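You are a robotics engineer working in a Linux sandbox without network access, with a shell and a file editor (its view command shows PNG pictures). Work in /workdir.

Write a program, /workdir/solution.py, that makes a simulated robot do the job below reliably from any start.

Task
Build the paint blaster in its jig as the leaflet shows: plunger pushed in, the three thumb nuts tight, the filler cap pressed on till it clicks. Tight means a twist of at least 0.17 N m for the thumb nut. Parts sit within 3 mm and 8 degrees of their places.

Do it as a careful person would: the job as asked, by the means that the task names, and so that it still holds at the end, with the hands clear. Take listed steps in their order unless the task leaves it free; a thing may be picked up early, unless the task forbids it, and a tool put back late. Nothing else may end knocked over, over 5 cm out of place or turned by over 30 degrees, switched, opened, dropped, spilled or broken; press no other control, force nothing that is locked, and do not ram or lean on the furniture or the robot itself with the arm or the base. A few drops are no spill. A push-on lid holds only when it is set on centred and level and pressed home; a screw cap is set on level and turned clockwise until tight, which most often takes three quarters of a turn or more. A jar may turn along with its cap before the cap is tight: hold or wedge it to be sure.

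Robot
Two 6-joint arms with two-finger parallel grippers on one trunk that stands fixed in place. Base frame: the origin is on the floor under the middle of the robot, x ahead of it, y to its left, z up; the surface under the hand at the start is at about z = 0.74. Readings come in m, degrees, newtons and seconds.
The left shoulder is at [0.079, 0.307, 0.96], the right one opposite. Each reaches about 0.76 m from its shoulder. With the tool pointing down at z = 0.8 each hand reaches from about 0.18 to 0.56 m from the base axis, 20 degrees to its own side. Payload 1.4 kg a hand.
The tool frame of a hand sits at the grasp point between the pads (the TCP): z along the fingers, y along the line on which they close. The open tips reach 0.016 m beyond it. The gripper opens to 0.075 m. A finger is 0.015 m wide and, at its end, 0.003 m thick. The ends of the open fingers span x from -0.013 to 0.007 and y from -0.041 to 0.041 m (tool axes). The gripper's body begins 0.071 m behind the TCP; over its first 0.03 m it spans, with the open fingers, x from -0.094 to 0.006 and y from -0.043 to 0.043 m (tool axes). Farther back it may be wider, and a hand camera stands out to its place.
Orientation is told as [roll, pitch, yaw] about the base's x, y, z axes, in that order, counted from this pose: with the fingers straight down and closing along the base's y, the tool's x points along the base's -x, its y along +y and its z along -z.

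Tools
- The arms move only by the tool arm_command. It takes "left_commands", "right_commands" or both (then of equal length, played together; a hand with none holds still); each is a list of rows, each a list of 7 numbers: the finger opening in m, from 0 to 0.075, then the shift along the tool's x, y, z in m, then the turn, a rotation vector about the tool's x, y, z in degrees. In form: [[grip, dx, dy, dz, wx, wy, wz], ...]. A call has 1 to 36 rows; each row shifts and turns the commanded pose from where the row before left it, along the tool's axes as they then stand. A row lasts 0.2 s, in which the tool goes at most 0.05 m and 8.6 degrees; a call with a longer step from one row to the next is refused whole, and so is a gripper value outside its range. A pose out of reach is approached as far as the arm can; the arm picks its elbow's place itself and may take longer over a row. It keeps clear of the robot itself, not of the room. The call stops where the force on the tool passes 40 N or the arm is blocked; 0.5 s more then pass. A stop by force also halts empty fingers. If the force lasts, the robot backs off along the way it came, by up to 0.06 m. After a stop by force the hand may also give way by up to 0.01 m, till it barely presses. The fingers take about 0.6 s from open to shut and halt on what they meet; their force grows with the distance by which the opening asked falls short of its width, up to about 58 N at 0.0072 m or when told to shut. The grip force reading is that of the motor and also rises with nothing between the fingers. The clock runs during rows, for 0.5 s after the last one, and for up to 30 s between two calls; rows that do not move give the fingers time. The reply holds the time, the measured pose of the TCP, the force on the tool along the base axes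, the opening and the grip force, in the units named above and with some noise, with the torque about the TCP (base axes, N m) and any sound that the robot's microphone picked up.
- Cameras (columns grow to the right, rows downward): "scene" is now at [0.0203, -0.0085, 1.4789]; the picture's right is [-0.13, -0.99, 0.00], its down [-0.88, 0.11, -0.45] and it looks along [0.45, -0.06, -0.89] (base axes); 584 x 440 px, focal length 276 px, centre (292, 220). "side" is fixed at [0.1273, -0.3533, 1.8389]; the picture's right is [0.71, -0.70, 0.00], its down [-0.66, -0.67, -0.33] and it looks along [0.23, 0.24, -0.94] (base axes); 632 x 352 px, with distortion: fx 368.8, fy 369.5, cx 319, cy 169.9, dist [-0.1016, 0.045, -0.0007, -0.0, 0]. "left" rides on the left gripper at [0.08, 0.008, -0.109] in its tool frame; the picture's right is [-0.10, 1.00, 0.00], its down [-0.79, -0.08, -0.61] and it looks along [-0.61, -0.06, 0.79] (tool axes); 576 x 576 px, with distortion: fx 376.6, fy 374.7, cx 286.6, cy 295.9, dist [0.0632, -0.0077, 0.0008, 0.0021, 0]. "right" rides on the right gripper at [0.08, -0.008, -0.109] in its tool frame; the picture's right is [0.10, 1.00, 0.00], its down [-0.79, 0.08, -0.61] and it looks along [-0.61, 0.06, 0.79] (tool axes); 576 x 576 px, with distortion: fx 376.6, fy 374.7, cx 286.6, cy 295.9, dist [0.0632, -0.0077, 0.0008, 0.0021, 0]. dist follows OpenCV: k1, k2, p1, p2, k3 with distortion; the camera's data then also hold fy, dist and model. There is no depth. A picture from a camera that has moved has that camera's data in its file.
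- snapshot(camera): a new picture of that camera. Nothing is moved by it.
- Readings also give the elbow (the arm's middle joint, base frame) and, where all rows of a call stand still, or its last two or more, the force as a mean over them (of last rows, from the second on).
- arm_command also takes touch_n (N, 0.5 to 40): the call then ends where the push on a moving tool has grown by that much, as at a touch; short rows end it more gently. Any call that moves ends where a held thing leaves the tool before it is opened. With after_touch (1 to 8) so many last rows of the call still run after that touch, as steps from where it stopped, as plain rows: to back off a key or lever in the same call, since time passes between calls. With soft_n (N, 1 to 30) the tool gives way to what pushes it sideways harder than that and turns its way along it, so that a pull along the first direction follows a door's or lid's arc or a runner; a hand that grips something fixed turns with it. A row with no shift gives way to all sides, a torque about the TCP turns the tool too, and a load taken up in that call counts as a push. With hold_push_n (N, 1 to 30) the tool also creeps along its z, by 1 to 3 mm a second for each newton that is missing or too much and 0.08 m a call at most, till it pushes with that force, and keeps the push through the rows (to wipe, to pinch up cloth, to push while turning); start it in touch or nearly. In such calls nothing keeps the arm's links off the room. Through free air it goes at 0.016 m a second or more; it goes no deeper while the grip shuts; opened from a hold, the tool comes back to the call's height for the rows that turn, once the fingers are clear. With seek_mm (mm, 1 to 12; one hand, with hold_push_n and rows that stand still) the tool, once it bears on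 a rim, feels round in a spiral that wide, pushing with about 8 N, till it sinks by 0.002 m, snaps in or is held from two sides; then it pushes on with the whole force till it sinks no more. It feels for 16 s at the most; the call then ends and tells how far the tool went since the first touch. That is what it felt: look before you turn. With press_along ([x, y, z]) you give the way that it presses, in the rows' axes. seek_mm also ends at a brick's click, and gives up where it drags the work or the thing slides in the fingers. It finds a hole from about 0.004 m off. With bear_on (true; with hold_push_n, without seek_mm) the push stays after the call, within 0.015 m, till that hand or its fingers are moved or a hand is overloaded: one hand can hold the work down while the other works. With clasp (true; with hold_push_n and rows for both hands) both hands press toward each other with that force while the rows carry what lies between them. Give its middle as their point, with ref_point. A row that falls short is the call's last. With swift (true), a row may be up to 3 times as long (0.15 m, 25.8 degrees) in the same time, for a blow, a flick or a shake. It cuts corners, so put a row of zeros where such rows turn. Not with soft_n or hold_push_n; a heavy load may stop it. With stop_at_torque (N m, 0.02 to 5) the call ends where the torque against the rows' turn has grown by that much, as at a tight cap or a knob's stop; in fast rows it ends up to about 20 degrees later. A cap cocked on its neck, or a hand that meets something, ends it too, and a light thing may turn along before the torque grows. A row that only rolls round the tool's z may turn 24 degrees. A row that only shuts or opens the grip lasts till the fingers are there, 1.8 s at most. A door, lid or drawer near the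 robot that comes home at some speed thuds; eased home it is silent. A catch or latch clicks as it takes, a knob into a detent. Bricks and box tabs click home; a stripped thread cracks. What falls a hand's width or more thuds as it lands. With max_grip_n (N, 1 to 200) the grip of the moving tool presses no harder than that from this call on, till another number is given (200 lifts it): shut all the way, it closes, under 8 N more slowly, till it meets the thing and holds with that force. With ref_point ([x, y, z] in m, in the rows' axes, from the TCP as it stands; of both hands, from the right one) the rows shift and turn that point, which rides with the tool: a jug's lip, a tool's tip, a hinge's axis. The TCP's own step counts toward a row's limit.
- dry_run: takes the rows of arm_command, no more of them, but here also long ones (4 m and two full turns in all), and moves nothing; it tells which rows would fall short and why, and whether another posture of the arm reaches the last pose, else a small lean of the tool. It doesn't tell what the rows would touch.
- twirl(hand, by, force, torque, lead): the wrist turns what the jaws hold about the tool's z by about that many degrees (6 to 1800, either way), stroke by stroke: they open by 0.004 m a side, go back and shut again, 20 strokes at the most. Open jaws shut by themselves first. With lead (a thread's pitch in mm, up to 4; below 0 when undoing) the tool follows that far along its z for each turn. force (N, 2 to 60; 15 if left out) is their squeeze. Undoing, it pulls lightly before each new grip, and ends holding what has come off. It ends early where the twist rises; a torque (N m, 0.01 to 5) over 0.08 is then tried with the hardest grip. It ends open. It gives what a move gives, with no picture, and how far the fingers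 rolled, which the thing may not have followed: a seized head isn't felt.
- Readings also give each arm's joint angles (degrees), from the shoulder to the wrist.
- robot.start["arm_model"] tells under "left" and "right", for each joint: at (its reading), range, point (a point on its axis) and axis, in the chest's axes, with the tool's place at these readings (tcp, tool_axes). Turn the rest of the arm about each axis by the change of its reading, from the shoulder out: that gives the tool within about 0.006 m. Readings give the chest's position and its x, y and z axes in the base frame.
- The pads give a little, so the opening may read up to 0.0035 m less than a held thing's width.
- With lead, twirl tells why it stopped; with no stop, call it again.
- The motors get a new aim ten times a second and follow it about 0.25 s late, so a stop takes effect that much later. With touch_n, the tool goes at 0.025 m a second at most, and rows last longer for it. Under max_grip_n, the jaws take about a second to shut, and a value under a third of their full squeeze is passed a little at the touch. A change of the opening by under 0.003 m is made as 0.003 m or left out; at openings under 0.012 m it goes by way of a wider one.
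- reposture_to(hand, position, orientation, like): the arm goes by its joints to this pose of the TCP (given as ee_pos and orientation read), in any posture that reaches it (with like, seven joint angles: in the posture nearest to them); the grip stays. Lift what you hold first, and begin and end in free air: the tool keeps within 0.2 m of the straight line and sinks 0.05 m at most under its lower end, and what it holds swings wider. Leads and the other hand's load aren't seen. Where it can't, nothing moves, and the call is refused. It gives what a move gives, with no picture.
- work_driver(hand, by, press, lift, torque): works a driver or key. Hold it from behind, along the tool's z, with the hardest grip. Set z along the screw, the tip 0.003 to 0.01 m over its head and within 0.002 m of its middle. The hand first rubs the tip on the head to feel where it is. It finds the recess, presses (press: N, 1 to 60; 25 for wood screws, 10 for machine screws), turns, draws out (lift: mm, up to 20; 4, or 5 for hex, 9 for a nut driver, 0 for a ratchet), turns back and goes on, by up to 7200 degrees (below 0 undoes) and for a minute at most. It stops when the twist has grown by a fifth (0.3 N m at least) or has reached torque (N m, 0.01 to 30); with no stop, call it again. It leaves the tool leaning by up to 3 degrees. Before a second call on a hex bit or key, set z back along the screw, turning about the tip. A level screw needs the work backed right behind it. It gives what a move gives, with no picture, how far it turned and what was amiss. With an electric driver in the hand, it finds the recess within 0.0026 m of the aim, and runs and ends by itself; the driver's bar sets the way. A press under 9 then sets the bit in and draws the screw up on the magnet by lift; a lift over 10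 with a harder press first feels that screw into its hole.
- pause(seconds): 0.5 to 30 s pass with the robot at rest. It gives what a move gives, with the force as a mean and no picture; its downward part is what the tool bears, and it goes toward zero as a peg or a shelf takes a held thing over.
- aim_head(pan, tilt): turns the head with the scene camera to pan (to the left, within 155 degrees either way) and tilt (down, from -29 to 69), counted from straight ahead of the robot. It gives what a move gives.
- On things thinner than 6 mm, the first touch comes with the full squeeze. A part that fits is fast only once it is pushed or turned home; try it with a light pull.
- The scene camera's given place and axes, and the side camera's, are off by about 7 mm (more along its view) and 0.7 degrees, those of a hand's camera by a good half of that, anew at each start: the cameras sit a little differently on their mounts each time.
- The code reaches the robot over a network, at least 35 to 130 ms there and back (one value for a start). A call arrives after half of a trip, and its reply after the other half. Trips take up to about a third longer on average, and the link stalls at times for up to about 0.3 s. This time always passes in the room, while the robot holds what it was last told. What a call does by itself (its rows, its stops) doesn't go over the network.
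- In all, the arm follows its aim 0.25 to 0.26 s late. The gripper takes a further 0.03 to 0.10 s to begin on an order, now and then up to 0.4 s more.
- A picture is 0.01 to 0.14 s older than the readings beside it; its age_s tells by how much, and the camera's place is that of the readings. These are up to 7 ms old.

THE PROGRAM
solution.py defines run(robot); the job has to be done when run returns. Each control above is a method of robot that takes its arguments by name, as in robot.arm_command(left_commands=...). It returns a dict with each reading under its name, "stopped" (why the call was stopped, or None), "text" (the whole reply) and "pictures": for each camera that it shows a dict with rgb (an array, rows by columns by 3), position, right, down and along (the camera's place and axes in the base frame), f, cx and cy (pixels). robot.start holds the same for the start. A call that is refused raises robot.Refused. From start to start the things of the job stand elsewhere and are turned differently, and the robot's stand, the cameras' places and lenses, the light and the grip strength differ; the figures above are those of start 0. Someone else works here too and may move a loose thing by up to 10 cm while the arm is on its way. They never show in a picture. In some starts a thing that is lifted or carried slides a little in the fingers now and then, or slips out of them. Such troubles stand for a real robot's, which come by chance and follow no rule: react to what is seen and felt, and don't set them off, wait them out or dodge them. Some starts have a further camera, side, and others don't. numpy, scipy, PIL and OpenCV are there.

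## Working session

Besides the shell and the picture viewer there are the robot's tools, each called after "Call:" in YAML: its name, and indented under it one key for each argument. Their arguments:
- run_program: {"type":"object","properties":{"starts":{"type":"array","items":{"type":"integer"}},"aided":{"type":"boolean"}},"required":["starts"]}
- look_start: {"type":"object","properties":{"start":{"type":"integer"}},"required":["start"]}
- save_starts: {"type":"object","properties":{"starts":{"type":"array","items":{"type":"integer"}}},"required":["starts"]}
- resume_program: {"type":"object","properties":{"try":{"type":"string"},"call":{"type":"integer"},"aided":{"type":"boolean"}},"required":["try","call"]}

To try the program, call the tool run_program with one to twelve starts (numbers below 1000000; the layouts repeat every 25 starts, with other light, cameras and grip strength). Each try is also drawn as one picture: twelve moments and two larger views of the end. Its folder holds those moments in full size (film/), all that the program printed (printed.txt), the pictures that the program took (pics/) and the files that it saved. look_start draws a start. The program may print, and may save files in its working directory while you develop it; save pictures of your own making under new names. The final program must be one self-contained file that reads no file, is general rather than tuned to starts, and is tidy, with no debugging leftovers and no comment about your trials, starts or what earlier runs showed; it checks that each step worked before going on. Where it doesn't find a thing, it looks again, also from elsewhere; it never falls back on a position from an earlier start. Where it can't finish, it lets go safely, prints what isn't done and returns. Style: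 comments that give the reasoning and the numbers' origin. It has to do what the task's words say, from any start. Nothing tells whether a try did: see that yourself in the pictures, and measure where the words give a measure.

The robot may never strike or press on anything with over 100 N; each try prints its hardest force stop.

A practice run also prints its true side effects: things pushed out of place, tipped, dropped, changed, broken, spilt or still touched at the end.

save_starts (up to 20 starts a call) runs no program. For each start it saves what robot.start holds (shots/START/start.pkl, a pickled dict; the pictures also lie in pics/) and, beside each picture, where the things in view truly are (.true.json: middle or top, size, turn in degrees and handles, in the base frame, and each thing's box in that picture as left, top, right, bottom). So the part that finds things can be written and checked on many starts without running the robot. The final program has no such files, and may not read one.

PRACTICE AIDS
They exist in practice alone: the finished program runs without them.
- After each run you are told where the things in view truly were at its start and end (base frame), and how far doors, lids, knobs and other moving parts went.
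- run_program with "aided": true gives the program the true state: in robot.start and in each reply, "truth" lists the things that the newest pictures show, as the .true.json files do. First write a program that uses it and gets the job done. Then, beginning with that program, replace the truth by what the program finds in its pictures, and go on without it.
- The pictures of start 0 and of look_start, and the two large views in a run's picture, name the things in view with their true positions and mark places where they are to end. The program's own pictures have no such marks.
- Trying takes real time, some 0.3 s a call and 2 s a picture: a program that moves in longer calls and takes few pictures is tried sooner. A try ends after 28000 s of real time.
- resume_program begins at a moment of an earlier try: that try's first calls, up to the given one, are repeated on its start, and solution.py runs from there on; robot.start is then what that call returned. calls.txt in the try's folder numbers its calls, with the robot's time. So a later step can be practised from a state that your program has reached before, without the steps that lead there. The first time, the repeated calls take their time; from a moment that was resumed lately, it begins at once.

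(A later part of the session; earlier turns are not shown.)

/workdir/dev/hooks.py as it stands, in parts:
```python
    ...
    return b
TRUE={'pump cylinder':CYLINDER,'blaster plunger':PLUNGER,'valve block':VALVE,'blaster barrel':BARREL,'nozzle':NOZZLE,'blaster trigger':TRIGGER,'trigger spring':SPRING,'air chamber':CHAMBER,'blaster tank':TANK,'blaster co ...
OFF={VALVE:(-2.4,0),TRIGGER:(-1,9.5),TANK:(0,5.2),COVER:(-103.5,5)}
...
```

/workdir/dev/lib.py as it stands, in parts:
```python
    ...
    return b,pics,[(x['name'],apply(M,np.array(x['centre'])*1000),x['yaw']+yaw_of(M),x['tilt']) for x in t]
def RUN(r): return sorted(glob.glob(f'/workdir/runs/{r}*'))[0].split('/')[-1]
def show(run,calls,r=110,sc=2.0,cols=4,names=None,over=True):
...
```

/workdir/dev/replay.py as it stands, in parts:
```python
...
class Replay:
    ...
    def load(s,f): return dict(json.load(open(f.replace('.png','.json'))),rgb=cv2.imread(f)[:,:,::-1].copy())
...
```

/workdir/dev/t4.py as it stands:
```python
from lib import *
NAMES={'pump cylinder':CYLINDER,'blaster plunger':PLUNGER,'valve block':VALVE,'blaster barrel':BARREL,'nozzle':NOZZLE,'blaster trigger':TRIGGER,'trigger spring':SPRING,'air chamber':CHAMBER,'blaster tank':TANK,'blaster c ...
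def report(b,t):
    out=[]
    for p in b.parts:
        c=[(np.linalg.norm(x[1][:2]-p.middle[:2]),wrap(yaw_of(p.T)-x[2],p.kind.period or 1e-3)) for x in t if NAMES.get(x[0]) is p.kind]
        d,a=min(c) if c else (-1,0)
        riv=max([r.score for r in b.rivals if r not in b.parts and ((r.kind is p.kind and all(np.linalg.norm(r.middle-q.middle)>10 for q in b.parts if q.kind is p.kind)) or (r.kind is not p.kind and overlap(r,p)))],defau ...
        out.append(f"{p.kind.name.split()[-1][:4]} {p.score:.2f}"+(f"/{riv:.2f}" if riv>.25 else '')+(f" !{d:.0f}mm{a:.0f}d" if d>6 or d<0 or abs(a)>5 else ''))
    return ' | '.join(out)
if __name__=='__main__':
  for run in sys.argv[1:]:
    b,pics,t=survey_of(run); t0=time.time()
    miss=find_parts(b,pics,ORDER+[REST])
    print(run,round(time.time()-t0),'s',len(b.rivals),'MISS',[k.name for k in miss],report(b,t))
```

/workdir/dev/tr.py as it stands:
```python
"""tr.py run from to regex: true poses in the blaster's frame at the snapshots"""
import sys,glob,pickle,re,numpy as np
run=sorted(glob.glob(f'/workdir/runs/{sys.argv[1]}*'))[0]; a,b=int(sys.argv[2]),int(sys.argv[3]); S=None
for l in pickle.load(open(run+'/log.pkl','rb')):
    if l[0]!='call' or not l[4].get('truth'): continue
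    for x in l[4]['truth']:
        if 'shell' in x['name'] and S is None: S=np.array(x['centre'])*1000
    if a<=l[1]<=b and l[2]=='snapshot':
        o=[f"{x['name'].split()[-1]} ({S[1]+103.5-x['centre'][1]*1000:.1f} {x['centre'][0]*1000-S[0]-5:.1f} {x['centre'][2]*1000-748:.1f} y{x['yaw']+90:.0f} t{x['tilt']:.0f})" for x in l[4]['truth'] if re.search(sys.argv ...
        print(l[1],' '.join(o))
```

View /workdir/tmp/a.png

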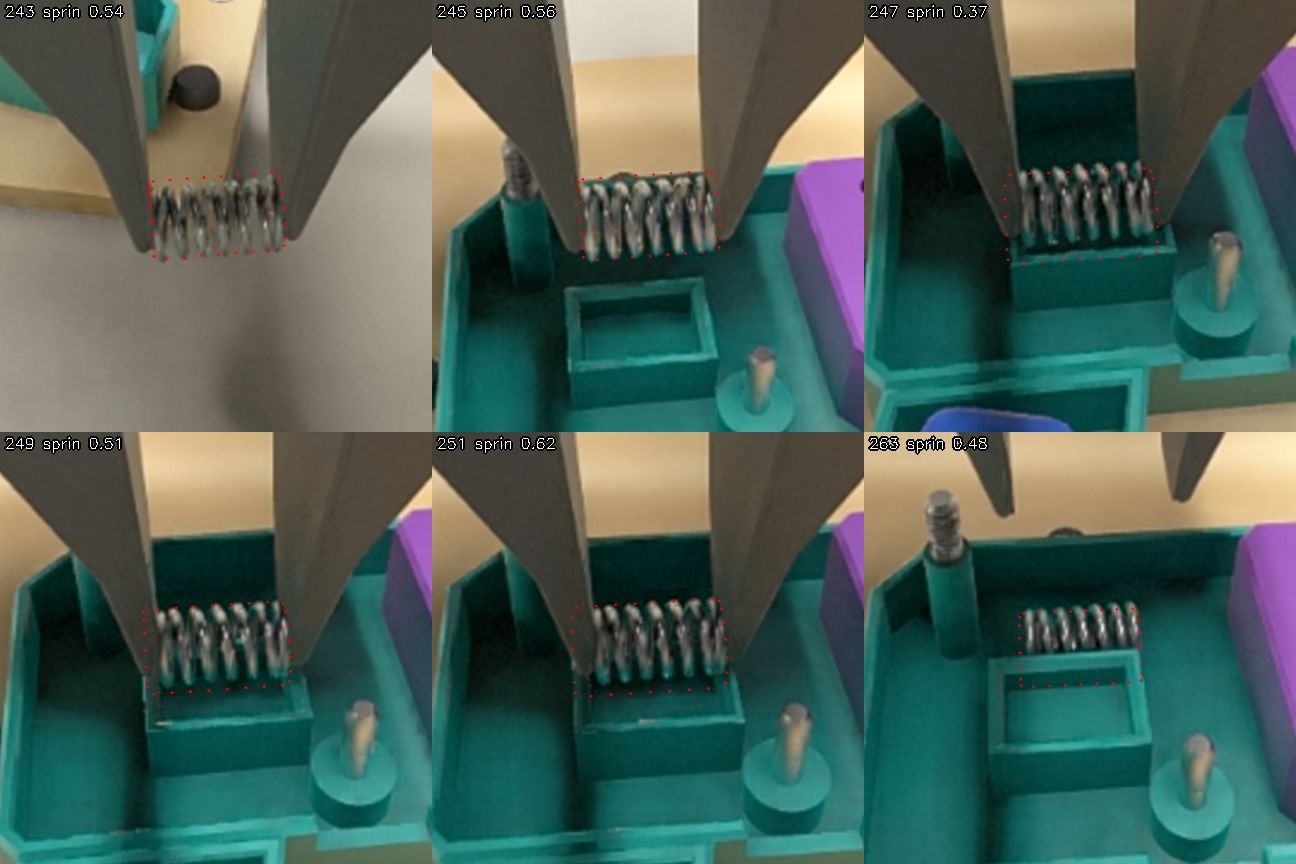

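```bash
cd /workdir/dev; ./P 025_start102 | grep -E "PLAN|AGAIN|RESULT|REDO|take|FOUND|BORE|nudge" | cut -c1-200; cat /workdir/runs/025_start102/printed.txt | tail; python cmp.py 025_start102 "cyl|plun" | tail -40
```

```text
39 FOUND [('plunger rest', [622, 357, 746], (0.63), True)] MISSING []
39 BORE 4.00
39 FOUND [('thumb nut', [332, -135, 746], (0.77), True), ('pump cylinder', [569, 194, 754], (0.33), False), ('barrel', [568, 195, 748], (0.36), False), ('spring', [494, 1
39 PLAN air chamber right 20 22 True
41 take air chamber 22 0.84 [1.8 -4.3 -0.4 0.1 0.1 0.2]
43 take air chamber 0 0.78 [0 0.2 -0.5 0 0.1 -0]
59 RESULT air chamber 0.28 [-0.06 -0.26  0.01 -0.18 -0.17 -1.09] True
59 PLAN valve block right 28 50 True
61 take valve block 22 0.65 [-0.4 3.4 0 0.3 0.8 0.5]
63 take valve block 0 0.48 [0.7 -0.5 0.4 0.4 0.6 -0.1]
81 RESULT valve block 0.44 [ 0.59  0.37  0.14  0.15  0.27 -0.58] True
81 nudge pump cylinder (180, 60, 0) 36.01 38.40
83 take pump cylinder 22 0.68 [-1.1 1.3 -1.2 0 0 -0]
85 take pump cylinder 0 0.66 [0.1 -0.2 -1.1 -0.1 0.2 -0.1]
93 FOUND [('pump cylinder', [781, -269, 754], (0.34), False)] MISSING ['pump cylinder']
95 FOUND [('pump cylinder', [808, -274, 754], (0.23), False), ('pump cylinder', [781, -269, 754], (0.34), False)] MISSING ['pump cylinder']
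99 BORE 1.00
99 FOUND [('pump cylinder', [502, -329, 754], (0.29), False), ('pump cylinder', [808, -274, 754], (0.23), False), ('pump cylinder', [781, -269, 754], (0.34), True)] MISSI
99 nudge pump cylinder (180, 100, 0) 56.70 0.00
101 take pump cylinder 22 0.10 [-8.9 -10.7 0.2 -0.2 -0.2 -10.9]
101 AGAIN pump cylinder the pump cylinder is not where it was
106 FOUND [] MISSING ['pump cylinder']
108 FOUND [] MISSING ['pump cylinder']
110 FOUND [] MISSING ['pump cylinder']
112 FOUND [] MISSING ['pump cylinder']
150 BORE 6.00
150 FOUND [('pump cylinder', [531, -333, 754], (0.71), True), ('pump cylinder', [546, 188, 754], (0.1), False), ('pump cylinder', [580, 154, 754], (0.11), False), ('pump 
150 PLAN pump cylinder right 10 24.40 True
152 take pump cylinder 22 0.07 [5.4 7.5 0.1 -0.1 0.1 16.2]
152 AGAIN pump cylinder the pump cylinder is not where it was
161 BORE 2.00
161 FOUND [('pump cylinder', [466, -310, 754], (0.23), False), ('pump cylinder', [576, -251, 754], (0.72), True), ('pump cylinder', [789, -269, 754], (0.31), False)] MISS
161 PLAN pump cylinder right -24 24.40 False
163 take pump cylinder 22 0.77 [-0.2 1.1 -0.2 0 0.2 0]
165 take pump cylinder 0 0.78 [2.4 0.3 -0.4 0 0.1 0.3]
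176 PLAN pump cylinder right 10 24.40 True
178 take pump cylinder 22 0.62 [-0.2 -1 -0.1 -0.1 0.3 0.1]
180 take pump cylinder 0 0.59 [-0.5 0.6 -0.4 -0.1 0.4 -0.1]
195 RESULT pump cylinder 0.38 [ 0.72 -0.42  0.27 -1.02 -2.72  0.18] True
195 nudge plunger (180, 30, 0) 37.42 36.00
198 take plunger 22 0.28 [-1.5 -1.9 0.5 23.7 0.9 0.2]
198 AGAIN plunger the plunger is not where it was
203 FOUND [('plunger', [580, 365, 748], (0.25), False)] MISSING ['plunger']
205 FOUND [('plunger', [580, 367, 748], (0.28), False), ('plunger', [580, 365, 748], (0.28), False)] MISSING ['plunger']
207 FOUND [('plunger', [580, 367, 748], (0.29), False), ('plunger', [580, 365, 748], (0.26), False), ('plunger', [574, 443, 748], (0.36), True)] MISSING []
207 PLAN plunger left -24 22 False
209 take plunger 22 0.51 [1.7 1.9 1.6 -13.3 -1.4 1.8]
211 take plunger 0 0.65 [1.5 -5.9 1.7 1.2 -7 5.4]
217 AGAIN plunger the fingers missed the plunger
pump cylinder: the pump cylinder is not where it was; trying again
pump cylinder: the pump cylinder is not where it was; trying again
plunger: the plunger is not where it was; trying again
plunger: the fingers missed the plunger; trying again
Stopped: the robot found a pose out of reach
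The hands could not be drawn back: the robot found a pose out of reach
Not fitted: plunger, nozzle, barrel, spring, trigger, tank, cover, thumb nut, thumb nut, thumb nut, filler cap
calls 223 cpu 91 MB 247
39 ylinder 0.81 [405. 120.   6.] err [ 0.5 -0.4  0.1] yaw -0.0 tilt 0.0/0
83 ylinder 0.68 [405. 120.   6.] err [ 2.4 -1.4 -2.6] yaw -0.2 tilt 0.0/0
85 ylinder 0.66 [405. 120.   6.] err [ 2.5 -1.3 -2. ] yaw -0.3 tilt 0.2/0
93 ylinder 0.38 [407.  63.   6.] err [-63.5 251.1  -0.1] yaw -64.6 tilt 0.1/0
95 ylinder 0.41 [407.  63.   6.] err [-65.9 250.4   0.2] yaw -77.7 tilt 0.0/0
97 ylinder 0.20 [407.  63.   6.] err [-62.9 255.2   0.5] yaw -66.9 tilt 0.1/0
99 ylinder 0.21 [407.  63.   6.] err [-63.6 248.9  -1.2] yaw -66.1 tilt 0.1/0
101 ylinder 0.10 [407.  63.   6.] err [-51.7 242.5   0.3] yaw -75.6 tilt 0.3/0
152 ylinder 0.07 [324. 108.   6.] err [ 74.7 -49.8   0.7] yaw 13.0 tilt 0.2/0
157 ylinder 0.79 [324. 108.   6.] err [ 1.   1.  -0.7] yaw -0.5 tilt 0.2/0
159 ylinder 0.77 [324. 108.   6.] err [-0.8  0.4 -1.6] yaw -0.3 tilt 0.2/0
161 ylinder 0.73 [324. 108.   6.] err [-0.6  0.9 -1.6] yaw -0.5 tilt 0.1/0
163 ylinder 0.77 [324. 108.   6.] err [ 1.2 -0.6 -0.7] yaw -0.5 tilt 0.2/0
165 ylinder 0.78 [324. 108.   6.] err [-1.2 -0.3 -1. ] yaw -0.2 tilt 0.1/0
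171 ylinder 0.64 [325. 108.  32.] err [ 0.1 -0.5  0. ] yaw 0.3 tilt 0.7/0
178 ylinder 0.62 [441.  31.   6.] err [ 2.8 -3.  -0.3] yaw 0.1 tilt 0.4/0
180 ylinder 0.59 [441.  31.   6.] err [ 3.3 -3.7 -0.7] yaw 0.1 tilt 0.5/0
185 ylinder 0.59 [441.  30.  36.] err [ 3.5 -3.4 -1.6] yaw 0.3 tilt 0.8/0
187 ylinder 0.52 [153.  23.  47.] err [ 0.7 -0.3  0.3] yaw -0.1 tilt 0.6/1
189 ylinder 0.44 [150.  21.  23.] err [ 2.9 -0.6  1.9] yaw -0.4 tilt 0.6/0
195 ylinder 0.38 [152.  21.  17.] err [ 1.3 -0.5  0.3] yaw 0.2 tilt 2.9/0
198 plunger 0.28 [-364.  114.    2.] err [-3.7 -5.4 -2.6] yaw 7.4 tilt 24.0/21
203 plunger 0.27 [-364.  114.    2.] err [71.6 -0.9 -1.6] yaw -169.1 tilt 11.2/21
205 plunger 0.32 [-364.  114.    2.] err [70.1 -1.6 -1.3] yaw -168.1 tilt 1.2/21
207 plunger 0.34 [-364.  114.    2.] err [-6.7 -7.2 -0.2] yaw -4.3 tilt 8.6/21
209 plunger 0.51 [-364.  114.    2.] err [-4.1 -1.8  0.8] yaw -0.5 tilt 14.8/21
211 plunger 0.65 [-364.  108.    2.] err [-4.8 -1.4  3.6] yaw 0.5 tilt 17.6/19
```

```bash
cd /workdir/dev; ./R <<'E'
from lib import *
show('025_start102',[93,95,97,106,198,203,209,211],r=288,sc=0.7,cols=4,names=['pump cylinder','plunger'])
E
./P 025_start102 207 223; python - <<'E'
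import pickle
for l in pickle.load(open('/workdir/runs/025_start102/log.pkl','rb')):
    if l[0]=='call' and l[1]>=208 and l[2]!='snapshot': print(l[1],l[2],len(l[3].get('left_commands',l[3].get('right_commands',[]))),l[4]['left_ee_pos'],l[4]['left_joint angles'],l[4]['left_gripper_width'],l[4]['stopped'],[x for x in l[4]['text'].split('\n') if 'reach' in x])
E
```

```text
207 FOUND [('plunger', [580, 367, 748], (0.29), False), ('plunger', [580, 365, 748], (0.26), False), ('plunger', [574, 443, 748], (0.36), True)] MISSING []
207 PLAN plunger left -24 22 False
209 take plunger 22 0.51 [1.7 1.9 1.6 -13.3 -1.4 1.8]
211 take plunger 0 0.65 [1.5 -5.9 1.7 1.2 -7 5.4]
213 touched -7.09
214 at [-8.9 -53.8 23.1 1.1 -0.3 0.1]
215 at [-10.4 -55.1 25.6 1.6 -0.5 0.5]
216 at [-7.7 -57.6 26.4 1.7 -0.2 0.1]
217 width 0.00 22
217 AGAIN plunger the fingers missed the plunger
208 arm_command 17 [0.5841, 0.3985, 0.8257] [0.0, 62.0, 0.0, 51.8, 61.5, 110.2, -96.2] 0.0439 None []
210 arm_command 7 [0.5603, 0.3953, 0.7913] [0.7, 78.0, 0.0, 28.8, 82.6, 111.3, -94.9] 0.0439 None []
212 arm_command 14 [0.551, 0.4002, 0.7651] [-1.8, 78.0, 0.0, 32.4, 78.9, 104.7, -91.3] 0.0439 None []
213 arm_command 14 [0.5611, 0.4005, 0.7636] [-1.8, 78.2, 0.0, 32.0, 76.5, 104.8, -91.5] 0.0443 None []
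214 arm_command 9 [0.5399, 0.3979, 0.7744] [-1.8, 76.3, 0.0, 33.8, 81.5, 104.1, -91.2] 0.0439 None []
215 arm_command 11 [0.538, 0.397, 0.7719] [-1.7, 76.2, 0.0, 34.6, 81.3, 104.1, -91.5] 0.0439 None []
216 arm_command 12 [0.5356, 0.3999, 0.7723] [-1.9, 75.4, 0.0, 36.3, 80.5, 104.4, -91.2] 0.0439 None []
217 arm_command 2 [0.5346, 0.3986, 0.7704] [-1.8, 76.0, 0.0, 35.7, 81.0, 104.3, -91.2] 0.0 None []
218 arm_command 4 [0.5298, 0.3987, 0.7632] [-1.9, 77.7, 0.0, 34.1, 82.6, 104.3, -91.3] 0.0 None []
219 arm_command 2 [0.5298, 0.3987, 0.7631] [-1.9, 77.8, 0.0, 34.1, 82.6, 104.3, -91.3] 0.0112 None []
220 arm_command 6 [0.5373, 0.3999, 0.7821] [-1.9, 76.7, 0.0, 31.5, 84.4, 104.3, -91.3] 0.0112 None ['left hand out of reach, approached as far as the arm can: row 3 (row 3: joint 4 at its end (1 is at the shoulder); short by 0.012 m and 0.0 degrees)']
221 arm_command 4 [0.5236, 0.4012, 0.7767] [-2.2, 75.9, 0.0, 34.8, 84.9, 104.1, -92.0] 0.0112 None []
222 arm_command 2 [0.5263, 0.4013, 0.7773] [-2.2, 76.2, 0.0, 34.1, 84.8, 104.1, -92.0] 0.022 None []
223 arm_command 6 [0.5192, 0.4018, 0.783] [-2.3, 74.4, 0.0, 36.7, 85.2, 104.1, -92.0] 0.022 None ['left hand out of reach, approached as far as the arm can: row 1 (row 1: joint 4 at its end (1 is at the shoulder); short by 0.007 m and 2.0 degrees)']
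```

View /workdir/tmp/a.png

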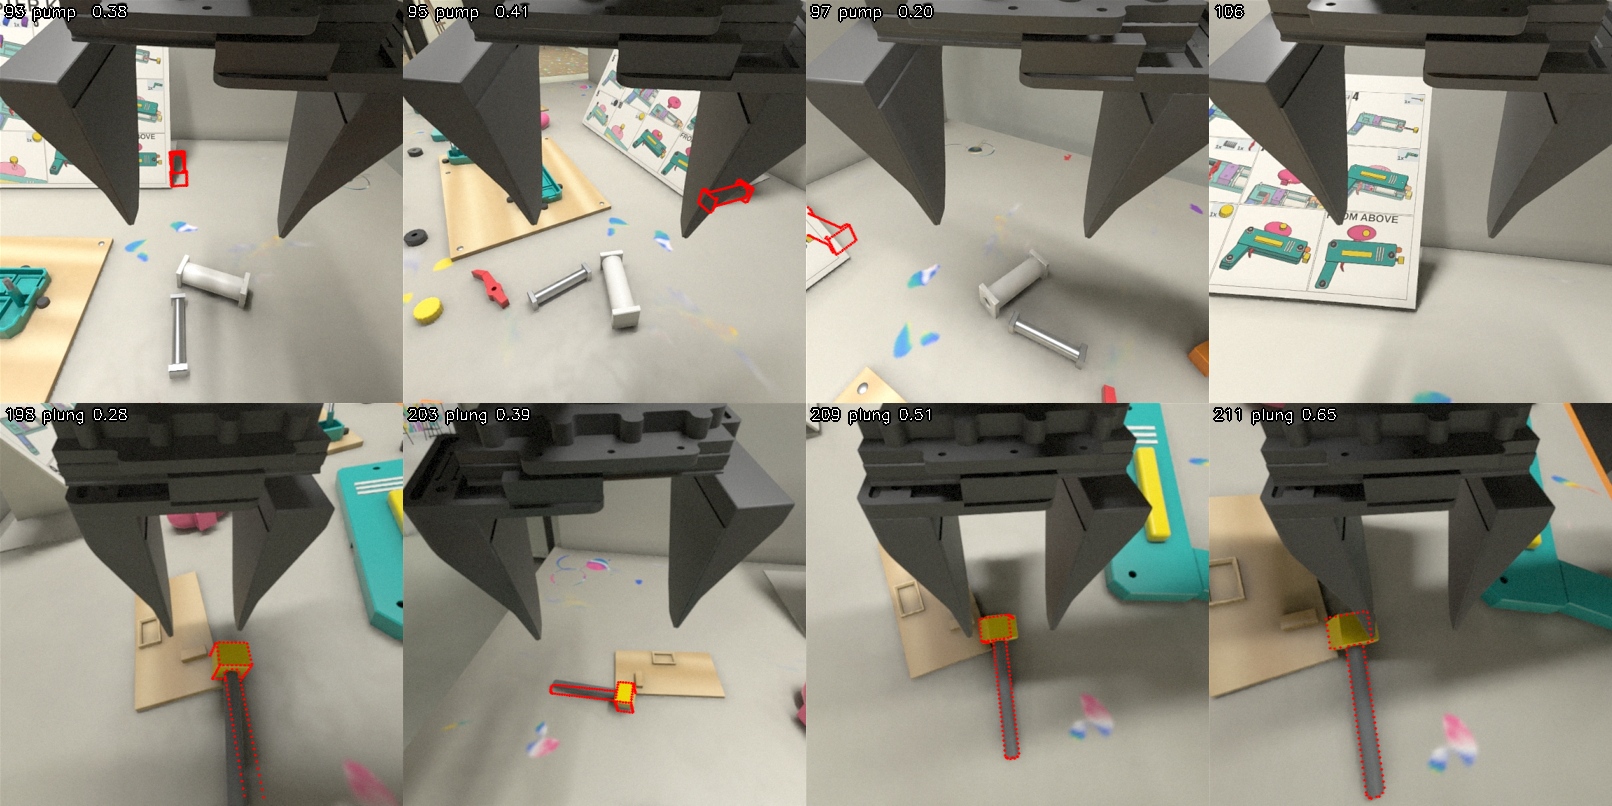

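```bash
cd /workdir/dev; for s in 112 100 124 114; do echo == $s; ./P 025_start$s | grep -E "AGAIN|REDO|FOUND|nudge|TIGHT" | cut -c1-150; done; python cmp.py 025_start112 "plun" | tail -12;  python cmp.py 025_start100 "plun" | head -24
```

```text
== 112
39 FOUND [('plunger rest', [601, 471, 746], (0.74), True)] MISSING []
39 FOUND [('barrel', [571, 445, 748], (0.09), False), ('thumb nut', [394, -151, 746], (0.78), True), ('nozzle', [331, -83, 749], (0.64), True), ('pump
86 AGAIN valve block stopped in row 5 (right hand): the held thing left the tool; the commanded pose is now the measured one
91 FOUND [('valve block', [433, -240, 752], (0.52), True)] MISSING []
191 FOUND [('plunger', [420, -54, 748], (0.18), False), ('plunger', [696, 387, 748], (0.73), False), ('plunger', [331, -109, 748], (0.09), False)] MIS
229 FOUND [('plunger', [698, 384, 748], (0.71), False), ('plunger', [694, 382, 748], (0.7), False)] MISSING ['plunger']
== 100
40 FOUND [('plunger rest', [568, 321, 746], (0.69), True)] MISSING []
40 FOUND [('filler cap', [289, -171, 746], (0.71), True), ('tank', [517, 155, 761], (0.56), True), ('barrel', [516, 186, 748], (0.31), False), ('barre
130 AGAIN plunger the plunger is not where it was
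135 FOUND [('plunger', [793, 361, 748], (0.33), False)] MISSING ['plunger']
137 FOUND [('plunger', [617, 359, 748], (0.38), False), ('plunger', [793, 361, 748], (0.33), False)] MISSING ['plunger']
139 FOUND [('plunger', [617, 359, 748], (0.36), True), ('plunger', [690, 328, 748], (0.31), False), ('plunger', [793, 361, 748], (0.17), False)] MISSI
143 AGAIN plunger the plunger is not where it was
149 FOUND [] MISSING ['plunger']
151 FOUND [('plunger', [617, 357, 748], (0.25), False)] MISSING ['plunger']
153 FOUND [('plunger', [617, 357, 748], (0.23), False), ('plunger', [690, 327, 748], (0.3), False)] MISSING ['plunger']
155 FOUND [('plunger', [617, 357, 748], (0.28), False), ('plunger', [690, 327, 748], (0.32), True), ('plunger', [614, 355, 748], (0.29), False)] MISSI
173 AGAIN plunger the plunger is not where it was
179 FOUND [('plunger', [308, 185, 748], (0.62), True)] MISSING []
205 REDO plunger
268 REDO barrel
324 nudge trigger (240, 30, 25) 5.87 35.82
336 FOUND [('trigger', [604, -81, 746], (0.68), True)] MISSING []
499 TIGHT 15 86
544 TIGHT 18 36
601 TIGHT 19 56
== 124
40 FOUND [('plunger rest', [577, 297, 746], (0.68), True)] MISSING []
40 FOUND [('thumb nut', [279, -122, 746], (0.79), True), ('spring', [609, 249, 752], (0.54), True), ('pump cylinder', [551, 283, 754], (0.07), False),
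264 AGAIN tank the fingers missed the tank
269 FOUND [('tank', [609, -43, 761], (0.57), True)] MISSING []
398 TIGHT 15 41
410 AGAIN thumb nut the fingers came down on the thumb nut
415 FOUND [('thumb nut', [545, -325, 746], (0.78), True)] MISSING []
457 TIGHT 18 36
559 TIGHT 11 56
== 114
39 FOUND [('plunger rest', [603, 364, 746], (0.73), True)] MISSING []
39 FOUND [('tank', [586, 212, 761], (0.65), True), ('barrel', [561, 235, 748], (0.32), False), ('pump cylinder', [576, 346, 754], (0.07), False), ('va
42 AGAIN air chamber the air chamber is not where it was
48 FOUND [('air chamber', [352, -68, 753], (0.63), True)] MISSING []
144 nudge plunger (150, 100, 25) 56.04 36.60
157 FOUND [('plunger', [652, 510, 748], (0.48), True)] MISSING []
257 nudge spring (120, 60, 25) 36.94 41.78
270 FOUND [('spring', [650, 156, 746], (0.51), True)] MISSING []
419 TIGHT 17 41
464 TIGHT 19 36
522 TIGHT 17 36
191 plunger 0.06 [-159.  217.    1.] err [ 490.3 -364.9   -0.8] yaw -7.2 tilt 4.5/4
40 er rest 0.62 [-298.  136.   -3.] err [-1.6  0.2 -0.5] yaw 179.9 tilt 0.1/0
128 plunger 0.59 [-326.  181.    6.] err [-2.1  4.9  1.5] yaw -0.1 tilt 4.1/3
130 plunger 0.12 [-326.  181.    6.] err [ 1.3 -5.   0.5] yaw -2.9 tilt 5.2/3
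135 plunger 0.36 [-326.  181.    6.] err [-13.7 183.4  -4.9] yaw 0.4 tilt 4.6/3
137 plunger 0.00 [-326.  181.    6.] err [-13.4 183.3  -5.4] yaw -0.7 tilt 4.5/3
139 plunger 0.00 [-326.  181.    6.] err [-15.2 183.5  -5.5] yaw -1.8 tilt 4.5/3
141 plunger 0.60 [-326.  181.    6.] err [-2.1  5.1  0.5] yaw 0.5 tilt 2.7/3
143 plunger 0.05 [-326.  181.    6.] err [-1.2  4.1 -1.7] yaw 1.1 tilt 7.2/3
151 plunger 0.68 [-326.  181.    6.] err [-8.3  6.4 -4.7] yaw -0.7 tilt 2.6/3
153 plunger 0.45 [-326.  181.    6.] err [20.5 79.9 -6.5] yaw 179.9 tilt 4.4/3
155 plunger 0.65 [-326.  181.    6.] err [-6.5  7.8 -5.9] yaw -0.4 tilt 2.6/3
157 plunger 0.48 [-326.  181.    6.] err [18.  81.8 -4.1] yaw 179.9 tilt 4.6/3
159 plunger 0.54 [-326.  181.    6.] err [17.4 81.1 -4.4] yaw -180.0 tilt 4.6/3
165 plunger 0.34 [-326.  180.   33.] err [16.1 80.3 -8.5] yaw 179.4 tilt 8.4/4
173 plunger 0.22 [-164. -121.    1.] err [ 74.1 -14.3   3.5] yaw 179.4 tilt 4.5/4
179 plunger 0.69 [-164. -121.    1.] err [-0.7 -0.9  0.3] yaw 0.0 tilt 4.6/4
182 plunger 0.55 [-164. -121.    1.] err [-5.  -2.   2.4] yaw 0.1 tilt 4.1/4
184 plunger 0.51 [-164. -121.    1.] err [-6.1 -1.5  1.8] yaw 0.4 tilt 4.1/4
189 plunger 0.63 [-166. -120.   32.] err [-3.9 -1.5  2. ] yaw 0.2 tilt 4.2/5
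191 plunger 0.63 [251.  20.  51.] err [-2.   0.1  0.7] yaw -0.1 tilt 3.0/1
193 plunger 0.48 [250.  20.  26.] err [-2.6  0.6 -0.4] yaw 0.3 tilt 0.5/1
203 plunger 0.52 [202.  22.  17.] err [-1.2 -0.3 -0.1] yaw -0.7 tilt 11.7/15
205 plunger 0.37 [202.  22.  17.] err [ 0.6 -0.2  0.1] yaw 0.4 tilt 2.8/15
221 plunger 0.51 [198.  22.  17.] err [-0.3 -1.1 -0. ] yaw 0.3 tilt 11.0/15
```

```bash
cd /workdir/runs/025_start100; ls; ls film | head -20; cat printed.txt | tail -5; cd /workdir/dev; W=900 ./P 025_start112 | grep FOUND | sed -n '2p;4p'; for s in 100 101 114 124; do python tr.py 025_start$s 0 1000 . | tail -1; done
```

```text
calls.txt
film
film.png
log.pkl
pics
printed.txt
solution.py
00_0s.png
01_30s.png
02_108s.png
03_153s.png
04_218s.png
05_350s.png
06_485s.png
07_744s.png
08_876s.png
09_1028s.png
10_1267s.png
11_1468s.png
plunger: the plunger is not where it was; trying again
plunger: the plunger is not where it was; trying again
plunger: the plunger is not where it was; trying again
The blaster is built.
calls 630 cpu 113 MB 252
39 FOUND [('barrel', [571, 445, 748], (0.09), False), ('thumb nut', [394, -151, 746], (0.78), True), ('nozzle', [331, -83, 749], (0.64), True), ('pump cylinder', [590, -139, 754], (0.7), True), ('trigger', [674, 134, 746], (0.7), True), ('barrel', [581, -146, 748], (0.5), False), ('cover', [430, 448, 753], (0.65), True), ('valve block', [438, -243, 752], (0.61), True), ('nozzle', [691, 423, 749], (0.35), False), ('plunger', [694, 382, 748], (0.42), False), ('thumb nut', [495, -134, 746], (0.81), True), ('filler cap', [703, 428, 746], (0.38), False), ('barrel', [695, 375, 748], (0.5), True), ('barrel', [387, -339, 748], (0.41), False), ('filler cap', [693, -9, 746], (0.76), True), ('spring', [699, 229, 746], (0.39), False), ('barrel', [566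, 337, 748], (0.34), False), ('tank', [574, 322, 761], (0.53), True), ('thumb nut', [699, 235, 746], (0.32), False), ('spring', [695, 232, 746], (0.41),
191 FOUND [('plunger', [420, -54, 748], (0.18), False), ('plunger', [696, 387, 748], (0.73), False), ('plunger', [331, -109, 748], (0.09), False)] MISSING ['plunger']
577 cylinder (152.5 20.0 17.0 y0 t0) plunger (196.5 20.0 17.0 y0 t15) block (91.5 35.0 15.0 y0 t0) barrel (147.5 51.0 17.0 y0 t0) nozzle (214.5 51.0 17.0 y0 t0) trigger (58.5 4.0 17.0 y-1 t1) chamber (17.5 -31.0 16.0 y-13 t0) tank (100.5 93.0 21.0 y0 t0) cover (103.5 -6.0 31.0 y0 t0) cap (116.5 98.0 51.0 y-5 t1) nut (17.5 54.0 40.0 y258 t0) nut (8.5 -66.0 40.0 y207 t0) nut (206.5 33.0 40.0 y56 t0) shell (103.5 -5.0 23.0 y0 t0) leaflet (130.5 359.0 125.0 y1 t0) rest (-217.5 142.0 -3.0 y3 t0)Traceback (most recent call last):
  File "/workdir/dev/tr.py", line 9, in <module>
    o=[f"{x['name'].split()[-1]} ({S[1]+103.5-x['centre'][1]*1000:.1f} {x['centre'][0]*1000-S[0]-5:.1f} {x['centre'][2]*1000-748:.1f} y{x['yaw']+90:.0f} t{x['tilt']:.0f})" for x in l[4]['truth'] if re.search(sys.argv[4],x['name'])]
                                   ~^^^
TypeError: 'NoneType' object is not subscriptable
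Traceback (most recent call last):
  File "/workdir/dev/tr.py", line 9, in <module>
    o=[f"{x['name'].split()[-1]} ({S[1]+103.5-x['centre'][1]*1000:.1f} {x['centre'][0]*1000-S[0]-5:.1f} {x['centre'][2]*1000-748:.1f} y{x['yaw']+90:.0f} t{x['tilt']:.0f})" for x in l[4]['truth'] if re.search(sys.argv[4],x['name'])]
                                   ~^^^
TypeError: 'NoneType' object is not subscriptable
Traceback (most recent call last):
  File "/workdir/dev/tr.py", line 9, in <module>
    o=[f"{x['name'].split()[-1]} ({S[1]+103.5-x['centre'][1]*1000:.1f} {x['centre'][0]*1000-S[0]-5:.1f} {x['centre'][2]*1000-748:.1f} y{x['yaw']+90:.0f} t{x['tilt']:.0f})" for x in l[4]['truth'] if re.search(sys.argv[4],x['name'])]
                                   ~^^^
TypeError: 'NoneType' object is not subscriptable
```

```bash
cd /workdir/dev; ./R <<'E'
from lib import *
show('025_start100',[128,130,141,143,153,159,193,203],r=288,sc=0.7,cols=4,names=['plunger'])
E
./P 025_start100 125 225 | cut -c1-140
```

```text
125 RESULT pump cylinder 0.34 [ 0.91 -0.35  0.04 -1.14 -2.09  0.29] True
125 PLAN plunger left 35 22 False
128 take plunger 22 0.59 [1.6 -1.8 6.7 -0.5 8.1 3.2]
130 take plunger 0 0.12 [-9.8 -6.2 -0.7 -2.5 0.2 -2.8]
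130 AGAIN plunger the plunger is not where it was
135 FOUND [('plunger', [793, 361, 748], (0.33), False)] MISSING ['plunger']
137 FOUND [('plunger', [617, 359, 748], (0.38), False), ('plunger', [793, 361, 748], (0.33), False)] MISSING ['plunger']
139 FOUND [('plunger', [617, 359, 748], (0.36), True), ('plunger', [690, 328, 748], (0.31), False), ('plunger', [793, 361, 748], (0.17), Fal
139 PLAN plunger left 35 22 False
141 take plunger 22 0.60 [2.8 -9.6 5.6 0 6.4 7.4]
143 take plunger 0 0.05 [-2.1 0.4 -1.1 5.8 1.6 0.5]
143 AGAIN plunger the plunger is not where it was
147 >> left joints allow a turn about the tool's z of: [120, -120] stops so far: 1 stopped in row 11 (left hand): the arm was blocked; the c
149 FOUND [] MISSING ['plunger']
151 FOUND [('plunger', [617, 357, 748], (0.25), False)] MISSING ['plunger']
153 FOUND [('plunger', [617, 357, 748], (0.23), False), ('plunger', [690, 327, 748], (0.3), False)] MISSING ['plunger']
155 FOUND [('plunger', [617, 357, 748], (0.28), False), ('plunger', [690, 327, 748], (0.32), True), ('plunger', [614, 355, 748], (0.29), Fal
155 PLAN plunger left 41 22 False
157 take plunger 22 0.48 [-1.9 -2.1 1.2 -0.2 -0.1 -1.2]
159 take plunger 0 0.54 [0.9 -0.4 0.7 -0.1 -0.1 0.2]
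160 touched 2.50
161 at [2.8 0.7 0.9 -0.1 0.4 -0]
162 at [-0.1 -1 1.4 0 -0.3 -0]
163 width 21.20 22
165 held 0.35 [0.8 0.3 -0.5 0 0 0.2] 0.34 [1.5 0.2 -0.4 0 -3.8 -0.6] 21.20 False
167 laid [3.6 3.4 -1.8 0.2 -0.8 0.1] [-0.6  0.1 -1.1]
170 PLAN plunger right 10 22 True
173 take plunger 22 0.22 [6.7 3.6 1.8 0.1 0 0.4]
173 AGAIN plunger the plunger is not where it was
179 FOUND [('plunger', [308, 185, 748], (0.62), True)] MISSING []
179 PLAN plunger right 20 22 True
182 take plunger 22 0.55 [-5.3 -2.2 2 -0.1 0.4 0.1]
184 take plunger 0 0.51 [-0.9 0.4 1.4 -0.2 0.4 0.3]
185 touched 3.38
186 at [-0.4 -0.1 -1.1 -0.2 -0.1 0.3]
187 width 21.20 22
189 held 0.61 [-1.3 -0.1 1.5 0 0 -0.1] 0.63 [0 0 2.3 0 0.3 -0.1] 21.20 False
191 held 0.63 [0.4 0.1 0.2 0 0 0.1] 0.63 [1.5 0.2 0.1 0 3.3 0] 21.20 True
193 held 0.49 [0.2 0.2 0.2 0 0 0.1] 0.48 [1.2 0.3 0.5 0.1 0.4 0.2] 21.20 True
193 off [0 -0.5 0.4 0.2 0 0.1]
194 down [0.3 1.5 1.3 0.2 0.1 -0.2] [ 0.6  0.1 -0.9]
194 slide [48.3 1.5 1.3 0.2 0.1 -0.2] [ 0.6  0.1 -0.9]
195 slide [34.5 1 -2.7 0.2 -0.1 -0.4] [-0.5 -0.4 -0.2]
196 slide [21.2 0.5 -3 -0.2 -0.2 -0.3] [ 0.1  0.5 -0.1]
197 slide [8.3 0.7 -2.4 0 0 -0.2] [ 0.4  0.3 -0.2]
198 slide [1.8 1.5 -2.3 0 0 -0.3] [-3.  -0.2 -0.3]
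199 slide [-0.4 -0.4 -2.1 -0.2 -0.1 -0.2] [ 0.1 -0.4  0.1]
203 RESULT plunger 0.52 [  3.31   0.83  -0.07 -11.5    2.23   0.56] True
205 RESULT plunger 0.37 [ 5.12  0.92  0.07 -2.27 -1.68  1.38] True
205 REDO plunger
210 touched -0.61
211 at [2 0.1 0.6 -0.2 0.2 0.1]
212 at [-1 -1.5 0.2 0.3 -0.3 -0.2]
213 width 21.20 22
213 slide [4.2 0.9 0.6 -0.1 0 0.9] [-0.6 -0.1 -1.1]
214 slide [1.7 1.2 0.5 0.1 0.1 -0.3] [ 2.3  0.9 -0.5]
215 slide [1.2 1.4 0.9 0.1 0.1 -0.3] [ 0.7 -0.2  0.3]
216 slide [-1 1.1 0.4 0 -0.1 -0.2] [-1.4 -0.6  0.6]
217 slide [0 1.5 0.4 0.1 0.1 -0.1] [-2.8  0.6  0.9]
221 RESULT plunger 0.51 [ 0.2  -0.02 -0.04 10.9   1.33 -0.83] True
221 PLAN nozzle right 0 45 True
223 take nozzle 22 0.78 [3 -2.5 0.5 0 -0.2 0.1]
225 take nozzle 0 0.80 [-1.1 0.6 0.6 0 -0.1 0.4]
```

View /workdir/tmp/a.png

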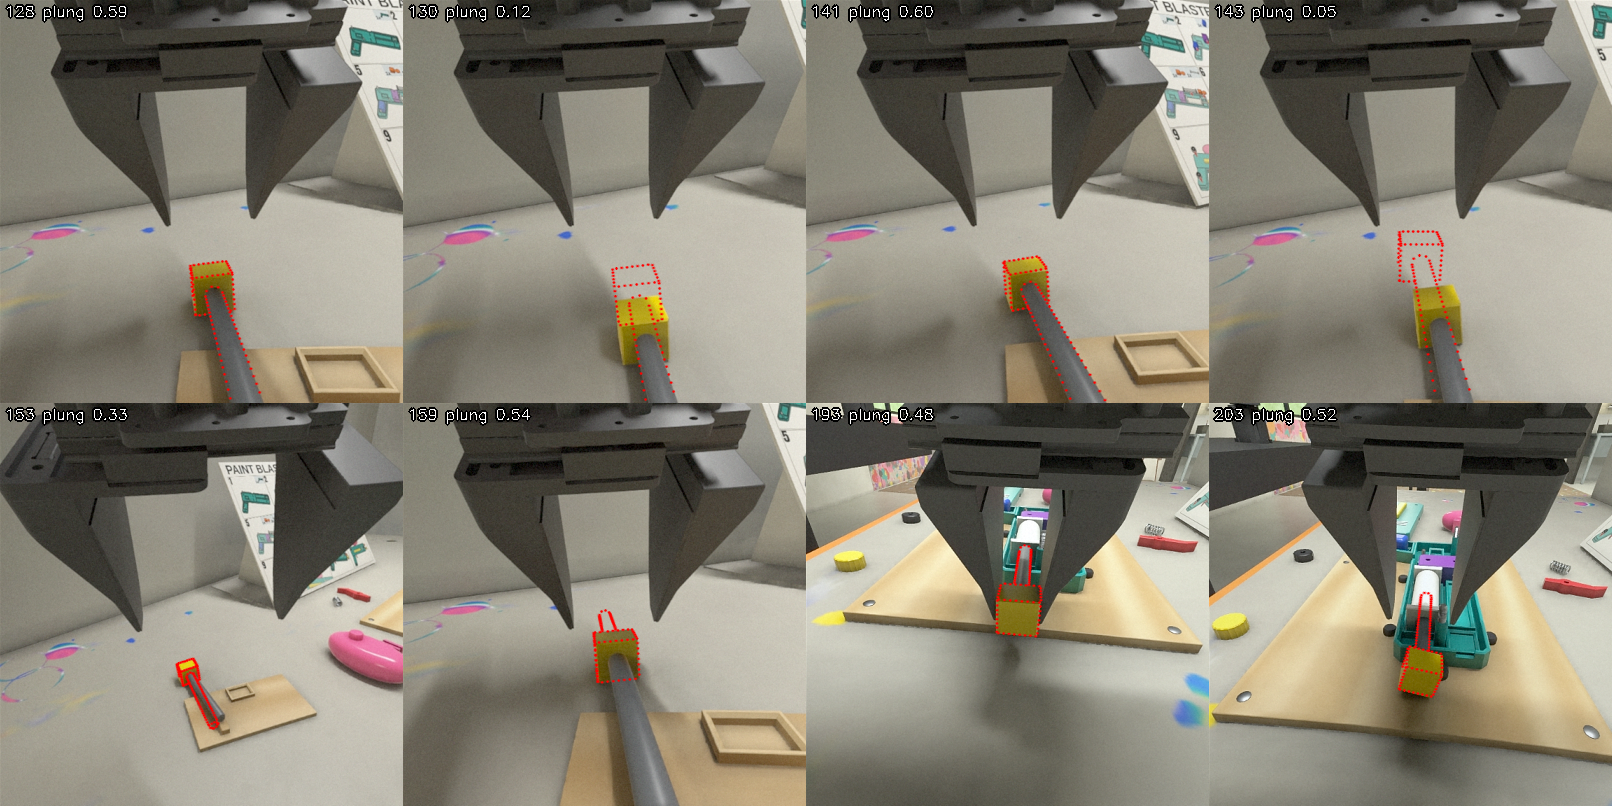

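```bash
cd /workdir/dev; cat > fin.py <<'E'
"""fin.py run...: the last true pose of each part against its place (aided runs)"""
import sys,glob,pickle,re,numpy as np
PLACE={'pump cylinder':(152.1,20.5,17),'blaster plunger':(197.5,20.5,17),'valve block':(91.4,34.9,15),'blaster barrel':(147.3,51.5,17),'nozzle':(214.3,51.5,17),'blaster trigger':(58.7,4,17),'trigger spring':(37.9,30,17),'air chamber':(17,-31.2,16),'blaster tank':(100.4,93.3,21),'blaster cover':(103.5,-5.3,31),'filler cap':(116,98.5,51)}
for r in sys.argv[1:]:
  for run in sorted(glob.glob(f'/workdir/runs/{r}*')):
    L=[l for l in pickle.load(open(run+'/log.pkl','rb')) if l[0]=='call' and l[4].get('truth')]
    S=[np.array(x['centre'])*1000 for l in L for x in l[4]['truth'] if 'shell' in x['name']]
    if not S: continue
    S=S[0]; last={}
    for l in L:
        for x in l[4]['truth']: last[x['name']]=l[1],x
    o=[]
    for n,p in PLACE.items():
        if n not in last: continue
        c,x=last[n]; d=np.array([S[1]+103.5-x['centre'][1]*1000,x['centre'][0]*1000-S[0]-5,x['centre'][2]*1000-748])-p
        if np.linalg.norm(d)<30: o.append(f"{n.split()[-1][:5]}@{c}({d[0]:.0f},{d[1]:.0f},{d[2]:.0f} y{(x['yaw']+90+13*('air' in n)+90)%180-90:.0f} t{x['tilt']:.0f})")
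    print(run.split('/')[-1],' '.join(o).replace('-0,','0,').replace('-0 ','0 '))
E
python fin.py 02 019 018 017 016
```

```text
020_start13 cylin@496(0,0,0 y0 t0) plung@496(-2,0,0 y0 t15) block@496(1,0,0 y0 t0) nozzl@496(0,2,0 y1 t0) trigg@496(1,0,0 y0 t1) chamb@496(2,0,0 y0 t0) tank@496(-1,1,0 y2 t0) cover@496(1,0,0 y0 t0) cap@496(-2,0,-11 y-1 t0)
021_start13 plung@376(1,2,0 y0 t15) nozzl@340(-1,0,0 y0 t0) trigg@376(0,1,0 y2 t0) tank@376(0,1,0 y0 t0) cover@376(0,1,0 y0 t0)
022_start13 plung@423(-2,0,0 y-1 t15) nozzl@414(0,0,0 y-1 t0) trigg@423(0,1,0 y-2 t1) tank@423(1,1,0 y0 t0) cover@423(0,0,0 y-1 t0)
023_start53 cylin@416(-1,0,0 y0 t0) plung@416(-3,0,0 y0 t15) block@416(0,-1,1 y-1 t0) chamb@416(0,0,0 y0 t0)
023_start58 cylin@300(-1,2,3 y0 t13) plung@300(2,2,2 y-1 t3) block@300(0,1,0 y1 t0) barre@300(0,2,0 y0 t0) nozzl@300(0,0,0 y0 t0) chamb@300(0,0,0 y0 t0)
025_start100 cylin@630(-1,0,0 y0 t0) plung@630(3,0,0 y-1 t15) block@630(0,0,0 y0 t0) barre@630(-1,0,0 y0 t0) nozzl@630(-2,0,0 y0 t0) trigg@630(-2,1,0 y-2 t1) sprin@437(0,1,0 y1 t0) chamb@630(0,0,0 y0 t0) tank@630(-1,1,0 y-1 t0) cover@630(0,0,0 y0 t0) cap@630(-2,0,-11 y29 t0)
025_start101 cylin@567(-1,0,0 y-1 t0) plung@567(6,0,0 y0 t15) block@567(0,0,0 y-1 t0) barre@567(-1,0,0 y-1 t0) nozzl@567(-1,0,0 y0 t0) trigg@567(-2,1,0 y-4 t1) sprin@567(0,1,0 y0 t0) chamb@567(-2,1,0 y0 t0) tank@567(0,1,0 y-1 t0) cover@567(-1,1,0 y0 t0) cap@567(0,0,-11 y80 t0)
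025_start102 cylin@223(-1,0,0 y0 t0) block@223(-1,0,1 y-1 t0) chamb@223(0,0,0 y-1 t0)
025_start107 cylin@360(-1,2,0 y0 t0) plung@360(0,2,0 y1 t15) block@360(-1,0,0 y0 t0) barre@360(-2,0,0 y1 t0) nozzl@360(-2,2,0 y2 t0) sprin@360(3,18,-7 y2 t0) chamb@360(0,0,0 y0 t0)
025_start108 sprin@500(-3,-5,-11 y2 t0)
025_start112 cylin@230(1,0,0 y0 t0) block@230(1,-1,1 y0 t0) chamb@230(0,0,0 y0 t0)
025_start114 cylin@551(0,0,0 y-1 t0) plung@551(1,0,0 y-1 t15) block@551(0,0,0 y0 t0) barre@551(0,0,0 y0 t0) nozzl@551(-1,0,0 y-1 t0) trigg@551(-1,1,0 y-1 t1) sprin@328(0,1,0 y0 t22) chamb@551(0,1,0 y-1 t0) tank@551(0,0,0 y0 t0) cover@551(-1,0,0 y0 t0) cap@551(0,0,-11 y-7 t0)
025_start124 cylin@587(0,0,0 y0 t0) plung@587(-1,0,0 y0 t15) block@587(0,0,0 y0 t0) barre@587(0,0,0 y0 t0) nozzl@587(-1,0,0 y0 t0) trigg@587(-1,1,0 y-1 t1) sprin@403(-1,1,0 y0 t22) chamb@587(0,1,0 y0 t0) tank@587(0,1,0 y-1 t0) cover@587(0,0,0 y0 t0) cap@587(0,0,-11 y-4 t0)
019_start13 cylin@315(-1,0,0 y0 t0) plung@315(-4,2,0 y0 t15) block@315(-1,1,0 y0 t0) nozzl@315(-2,2,0 y0 t0) trigg@315(-1,1,0 y0 t0) sprin@315(0,1,0 y0 t0) chamb@315(0,1,0 y0 t0) tank@315(-1,1,0 y1 t0) cover@315(-1,1,0 y0 t0)
018_start13 
017_start13 cylin@246(-1,0,0 y0 t0) block@246(0,0,0 y0 t0) nozzl@246(-1,0,0 y0 t0) sprin@214(-23,-14,-7 y86 t45) cover@246(10,3,14 y0 t0)
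016_start5 
016_start8 
```

```bash
cd /workdir/dev; sed -i "s/^for l in pickle.load(open(run+'\/log.pkl','rb')):/L=pickle.load(open(run+'\/log.pkl','rb')); S=[np.array(x['centre'])*1000 for l in L if l[0]=='call' for x in l[4].get('truth') or [] if 'shell' in x['name']][0]; prev=None\nfor l in L:/; s/        print(l\[1\],' '.join(o))/        if o and o!=prev: print(l[1],' '.join(o)); prev=o/" tr.py; for s in 100 101; do echo == $s; python tr.py 025_start$s 140 1000 "blaster plunger|shell" | grep plunger | tail -22;  ./P 025_start$s 140 1000 "PLAN|TIGHT|RESULT plunger" | cut -c1-70 | tail -13; done
```

```text
== 100
141 plunger (-326.5 181.0 6.0 y75 t3)
149 plunger (-326.5 181.0 6.0 y75 t3) shell (102.5 -5.0 23.0 y0 t0)
153 plunger (-326.5 181.0 6.0 y75 t3)
155 plunger (-326.5 181.0 6.0 y75 t3) shell (102.5 -5.0 23.0 y0 t0)
157 plunger (-326.5 181.0 6.0 y75 t3)
165 plunger (-325.5 180.0 33.0 y75 t4)
173 plunger (-164.5 -121.0 1.0 y-9 t4) shell (102.5 -5.0 23.0 y0 t0)
189 plunger (-165.5 -120.0 32.0 y-9 t5) shell (102.5 -5.0 23.0 y0 t0)
191 plunger (250.5 20.0 51.0 y0 t1) shell (102.5 -5.0 23.0 y0 t0)
193 plunger (249.5 20.0 26.0 y0 t1) shell (102.5 -5.0 23.0 y0 t0)
203 plunger (201.5 22.0 17.0 y1 t15) shell (102.5 -5.0 23.0 y0 t0)
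221 plunger (197.5 22.0 17.0 y-1 t15) shell (102.5 -5.0 23.0 y0 t0)
223 plunger (197.5 22.0 17.0 y-1 t15)
233 plunger (197.5 22.0 17.0 y-1 t15) shell (102.5 -5.0 23.0 y0 t0)
277 plunger (197.5 21.0 17.0 y-1 t15) shell (102.5 -5.0 23.0 y0 t0)
373 plunger (198.5 21.0 17.0 y-1 t15) shell (103.5 -5.0 23.0 y0 t0)
409 plunger (199.5 21.0 17.0 y-1 t15) shell (103.5 -5.0 23.0 y0 t0)
435 plunger (197.5 22.0 17.0 y-1 t15) shell (102.5 -4.0 23.0 y0 t0)
504 plunger (198.5 20.0 17.0 y0 t15) shell (102.5 -5.0 23.0 y0 t0)
549 plunger (198.5 21.0 17.0 y-1 t15) shell (102.5 -5.0 23.0 y0 t0)
606 plunger (200.5 20.0 17.0 y-1 t15) shell (102.5 -5.0 23.0 y0 t0)
303 PLAN spring right 10 22 True
336 PLAN trigger right 28 16.40 False
351 PLAN trigger right 10 16.40 True
373 PLAN tank left 20 49.50 False
389 PLAN tank right 20 15.80 True
409 PLAN cover left 35 15 True
435 PLAN thumb nut right 28 23.40 True
499 TIGHT 15 86
502 PLAN thumb nut right 0 23.40 True
544 TIGHT 18 36
547 PLAN thumb nut right 0 23.40 True
601 TIGHT 19 56
604 PLAN filler cap right 20 23 True
== 101
146 plunger (201.5 22.0 17.0 y0 t1) shell (103.5 -5.0 23.0 y0 t0)
180 plunger (202.5 21.0 17.0 y-1 t15) shell (103.5 -5.0 23.0 y0 t0)
203 plunger (202.5 20.0 17.0 y-1 t15) shell (103.5 -5.0 23.0 y0 t0)
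225 plunger (202.5 20.0 17.0 y0 t15) shell (103.5 -5.0 23.0 y0 t0)
263 plunger (202.5 21.0 17.0 y-1 t15) shell (103.5 -5.0 23.0 y0 t0)
300 plunger (202.5 21.0 17.0 y0 t15) shell (103.5 -5.0 23.0 y0 t0)
344 plunger (201.5 21.0 17.0 y0 t15) shell (102.5 -5.0 23.0 y0 t0)
488 plunger (203.5 20.0 17.0 y0 t15) shell (103.5 -5.0 23.0 y0 t0)
543 plunger (203.5 20.0 17.0 y0 t15) shell (102.5 -5.0 23.0 y0 t0)
225 PLAN trigger right 20 64 False
241 PLAN trigger right 0 16.40 True
263 PLAN tank left 10 49.50 False
277 PLAN tank right 20 15.80 True
300 PLAN cover left 0 15 False
315 PLAN cover left 20 15 True
344 PLAN thumb nut right 10 23.40 True
391 TIGHT 18 66
394 PLAN thumb nut right 0 23.40 True
483 TIGHT 11 66
486 PLAN thumb nut right 0 23.40 True
538 TIGHT 18 46
541 PLAN filler cap right 0 23 True
```

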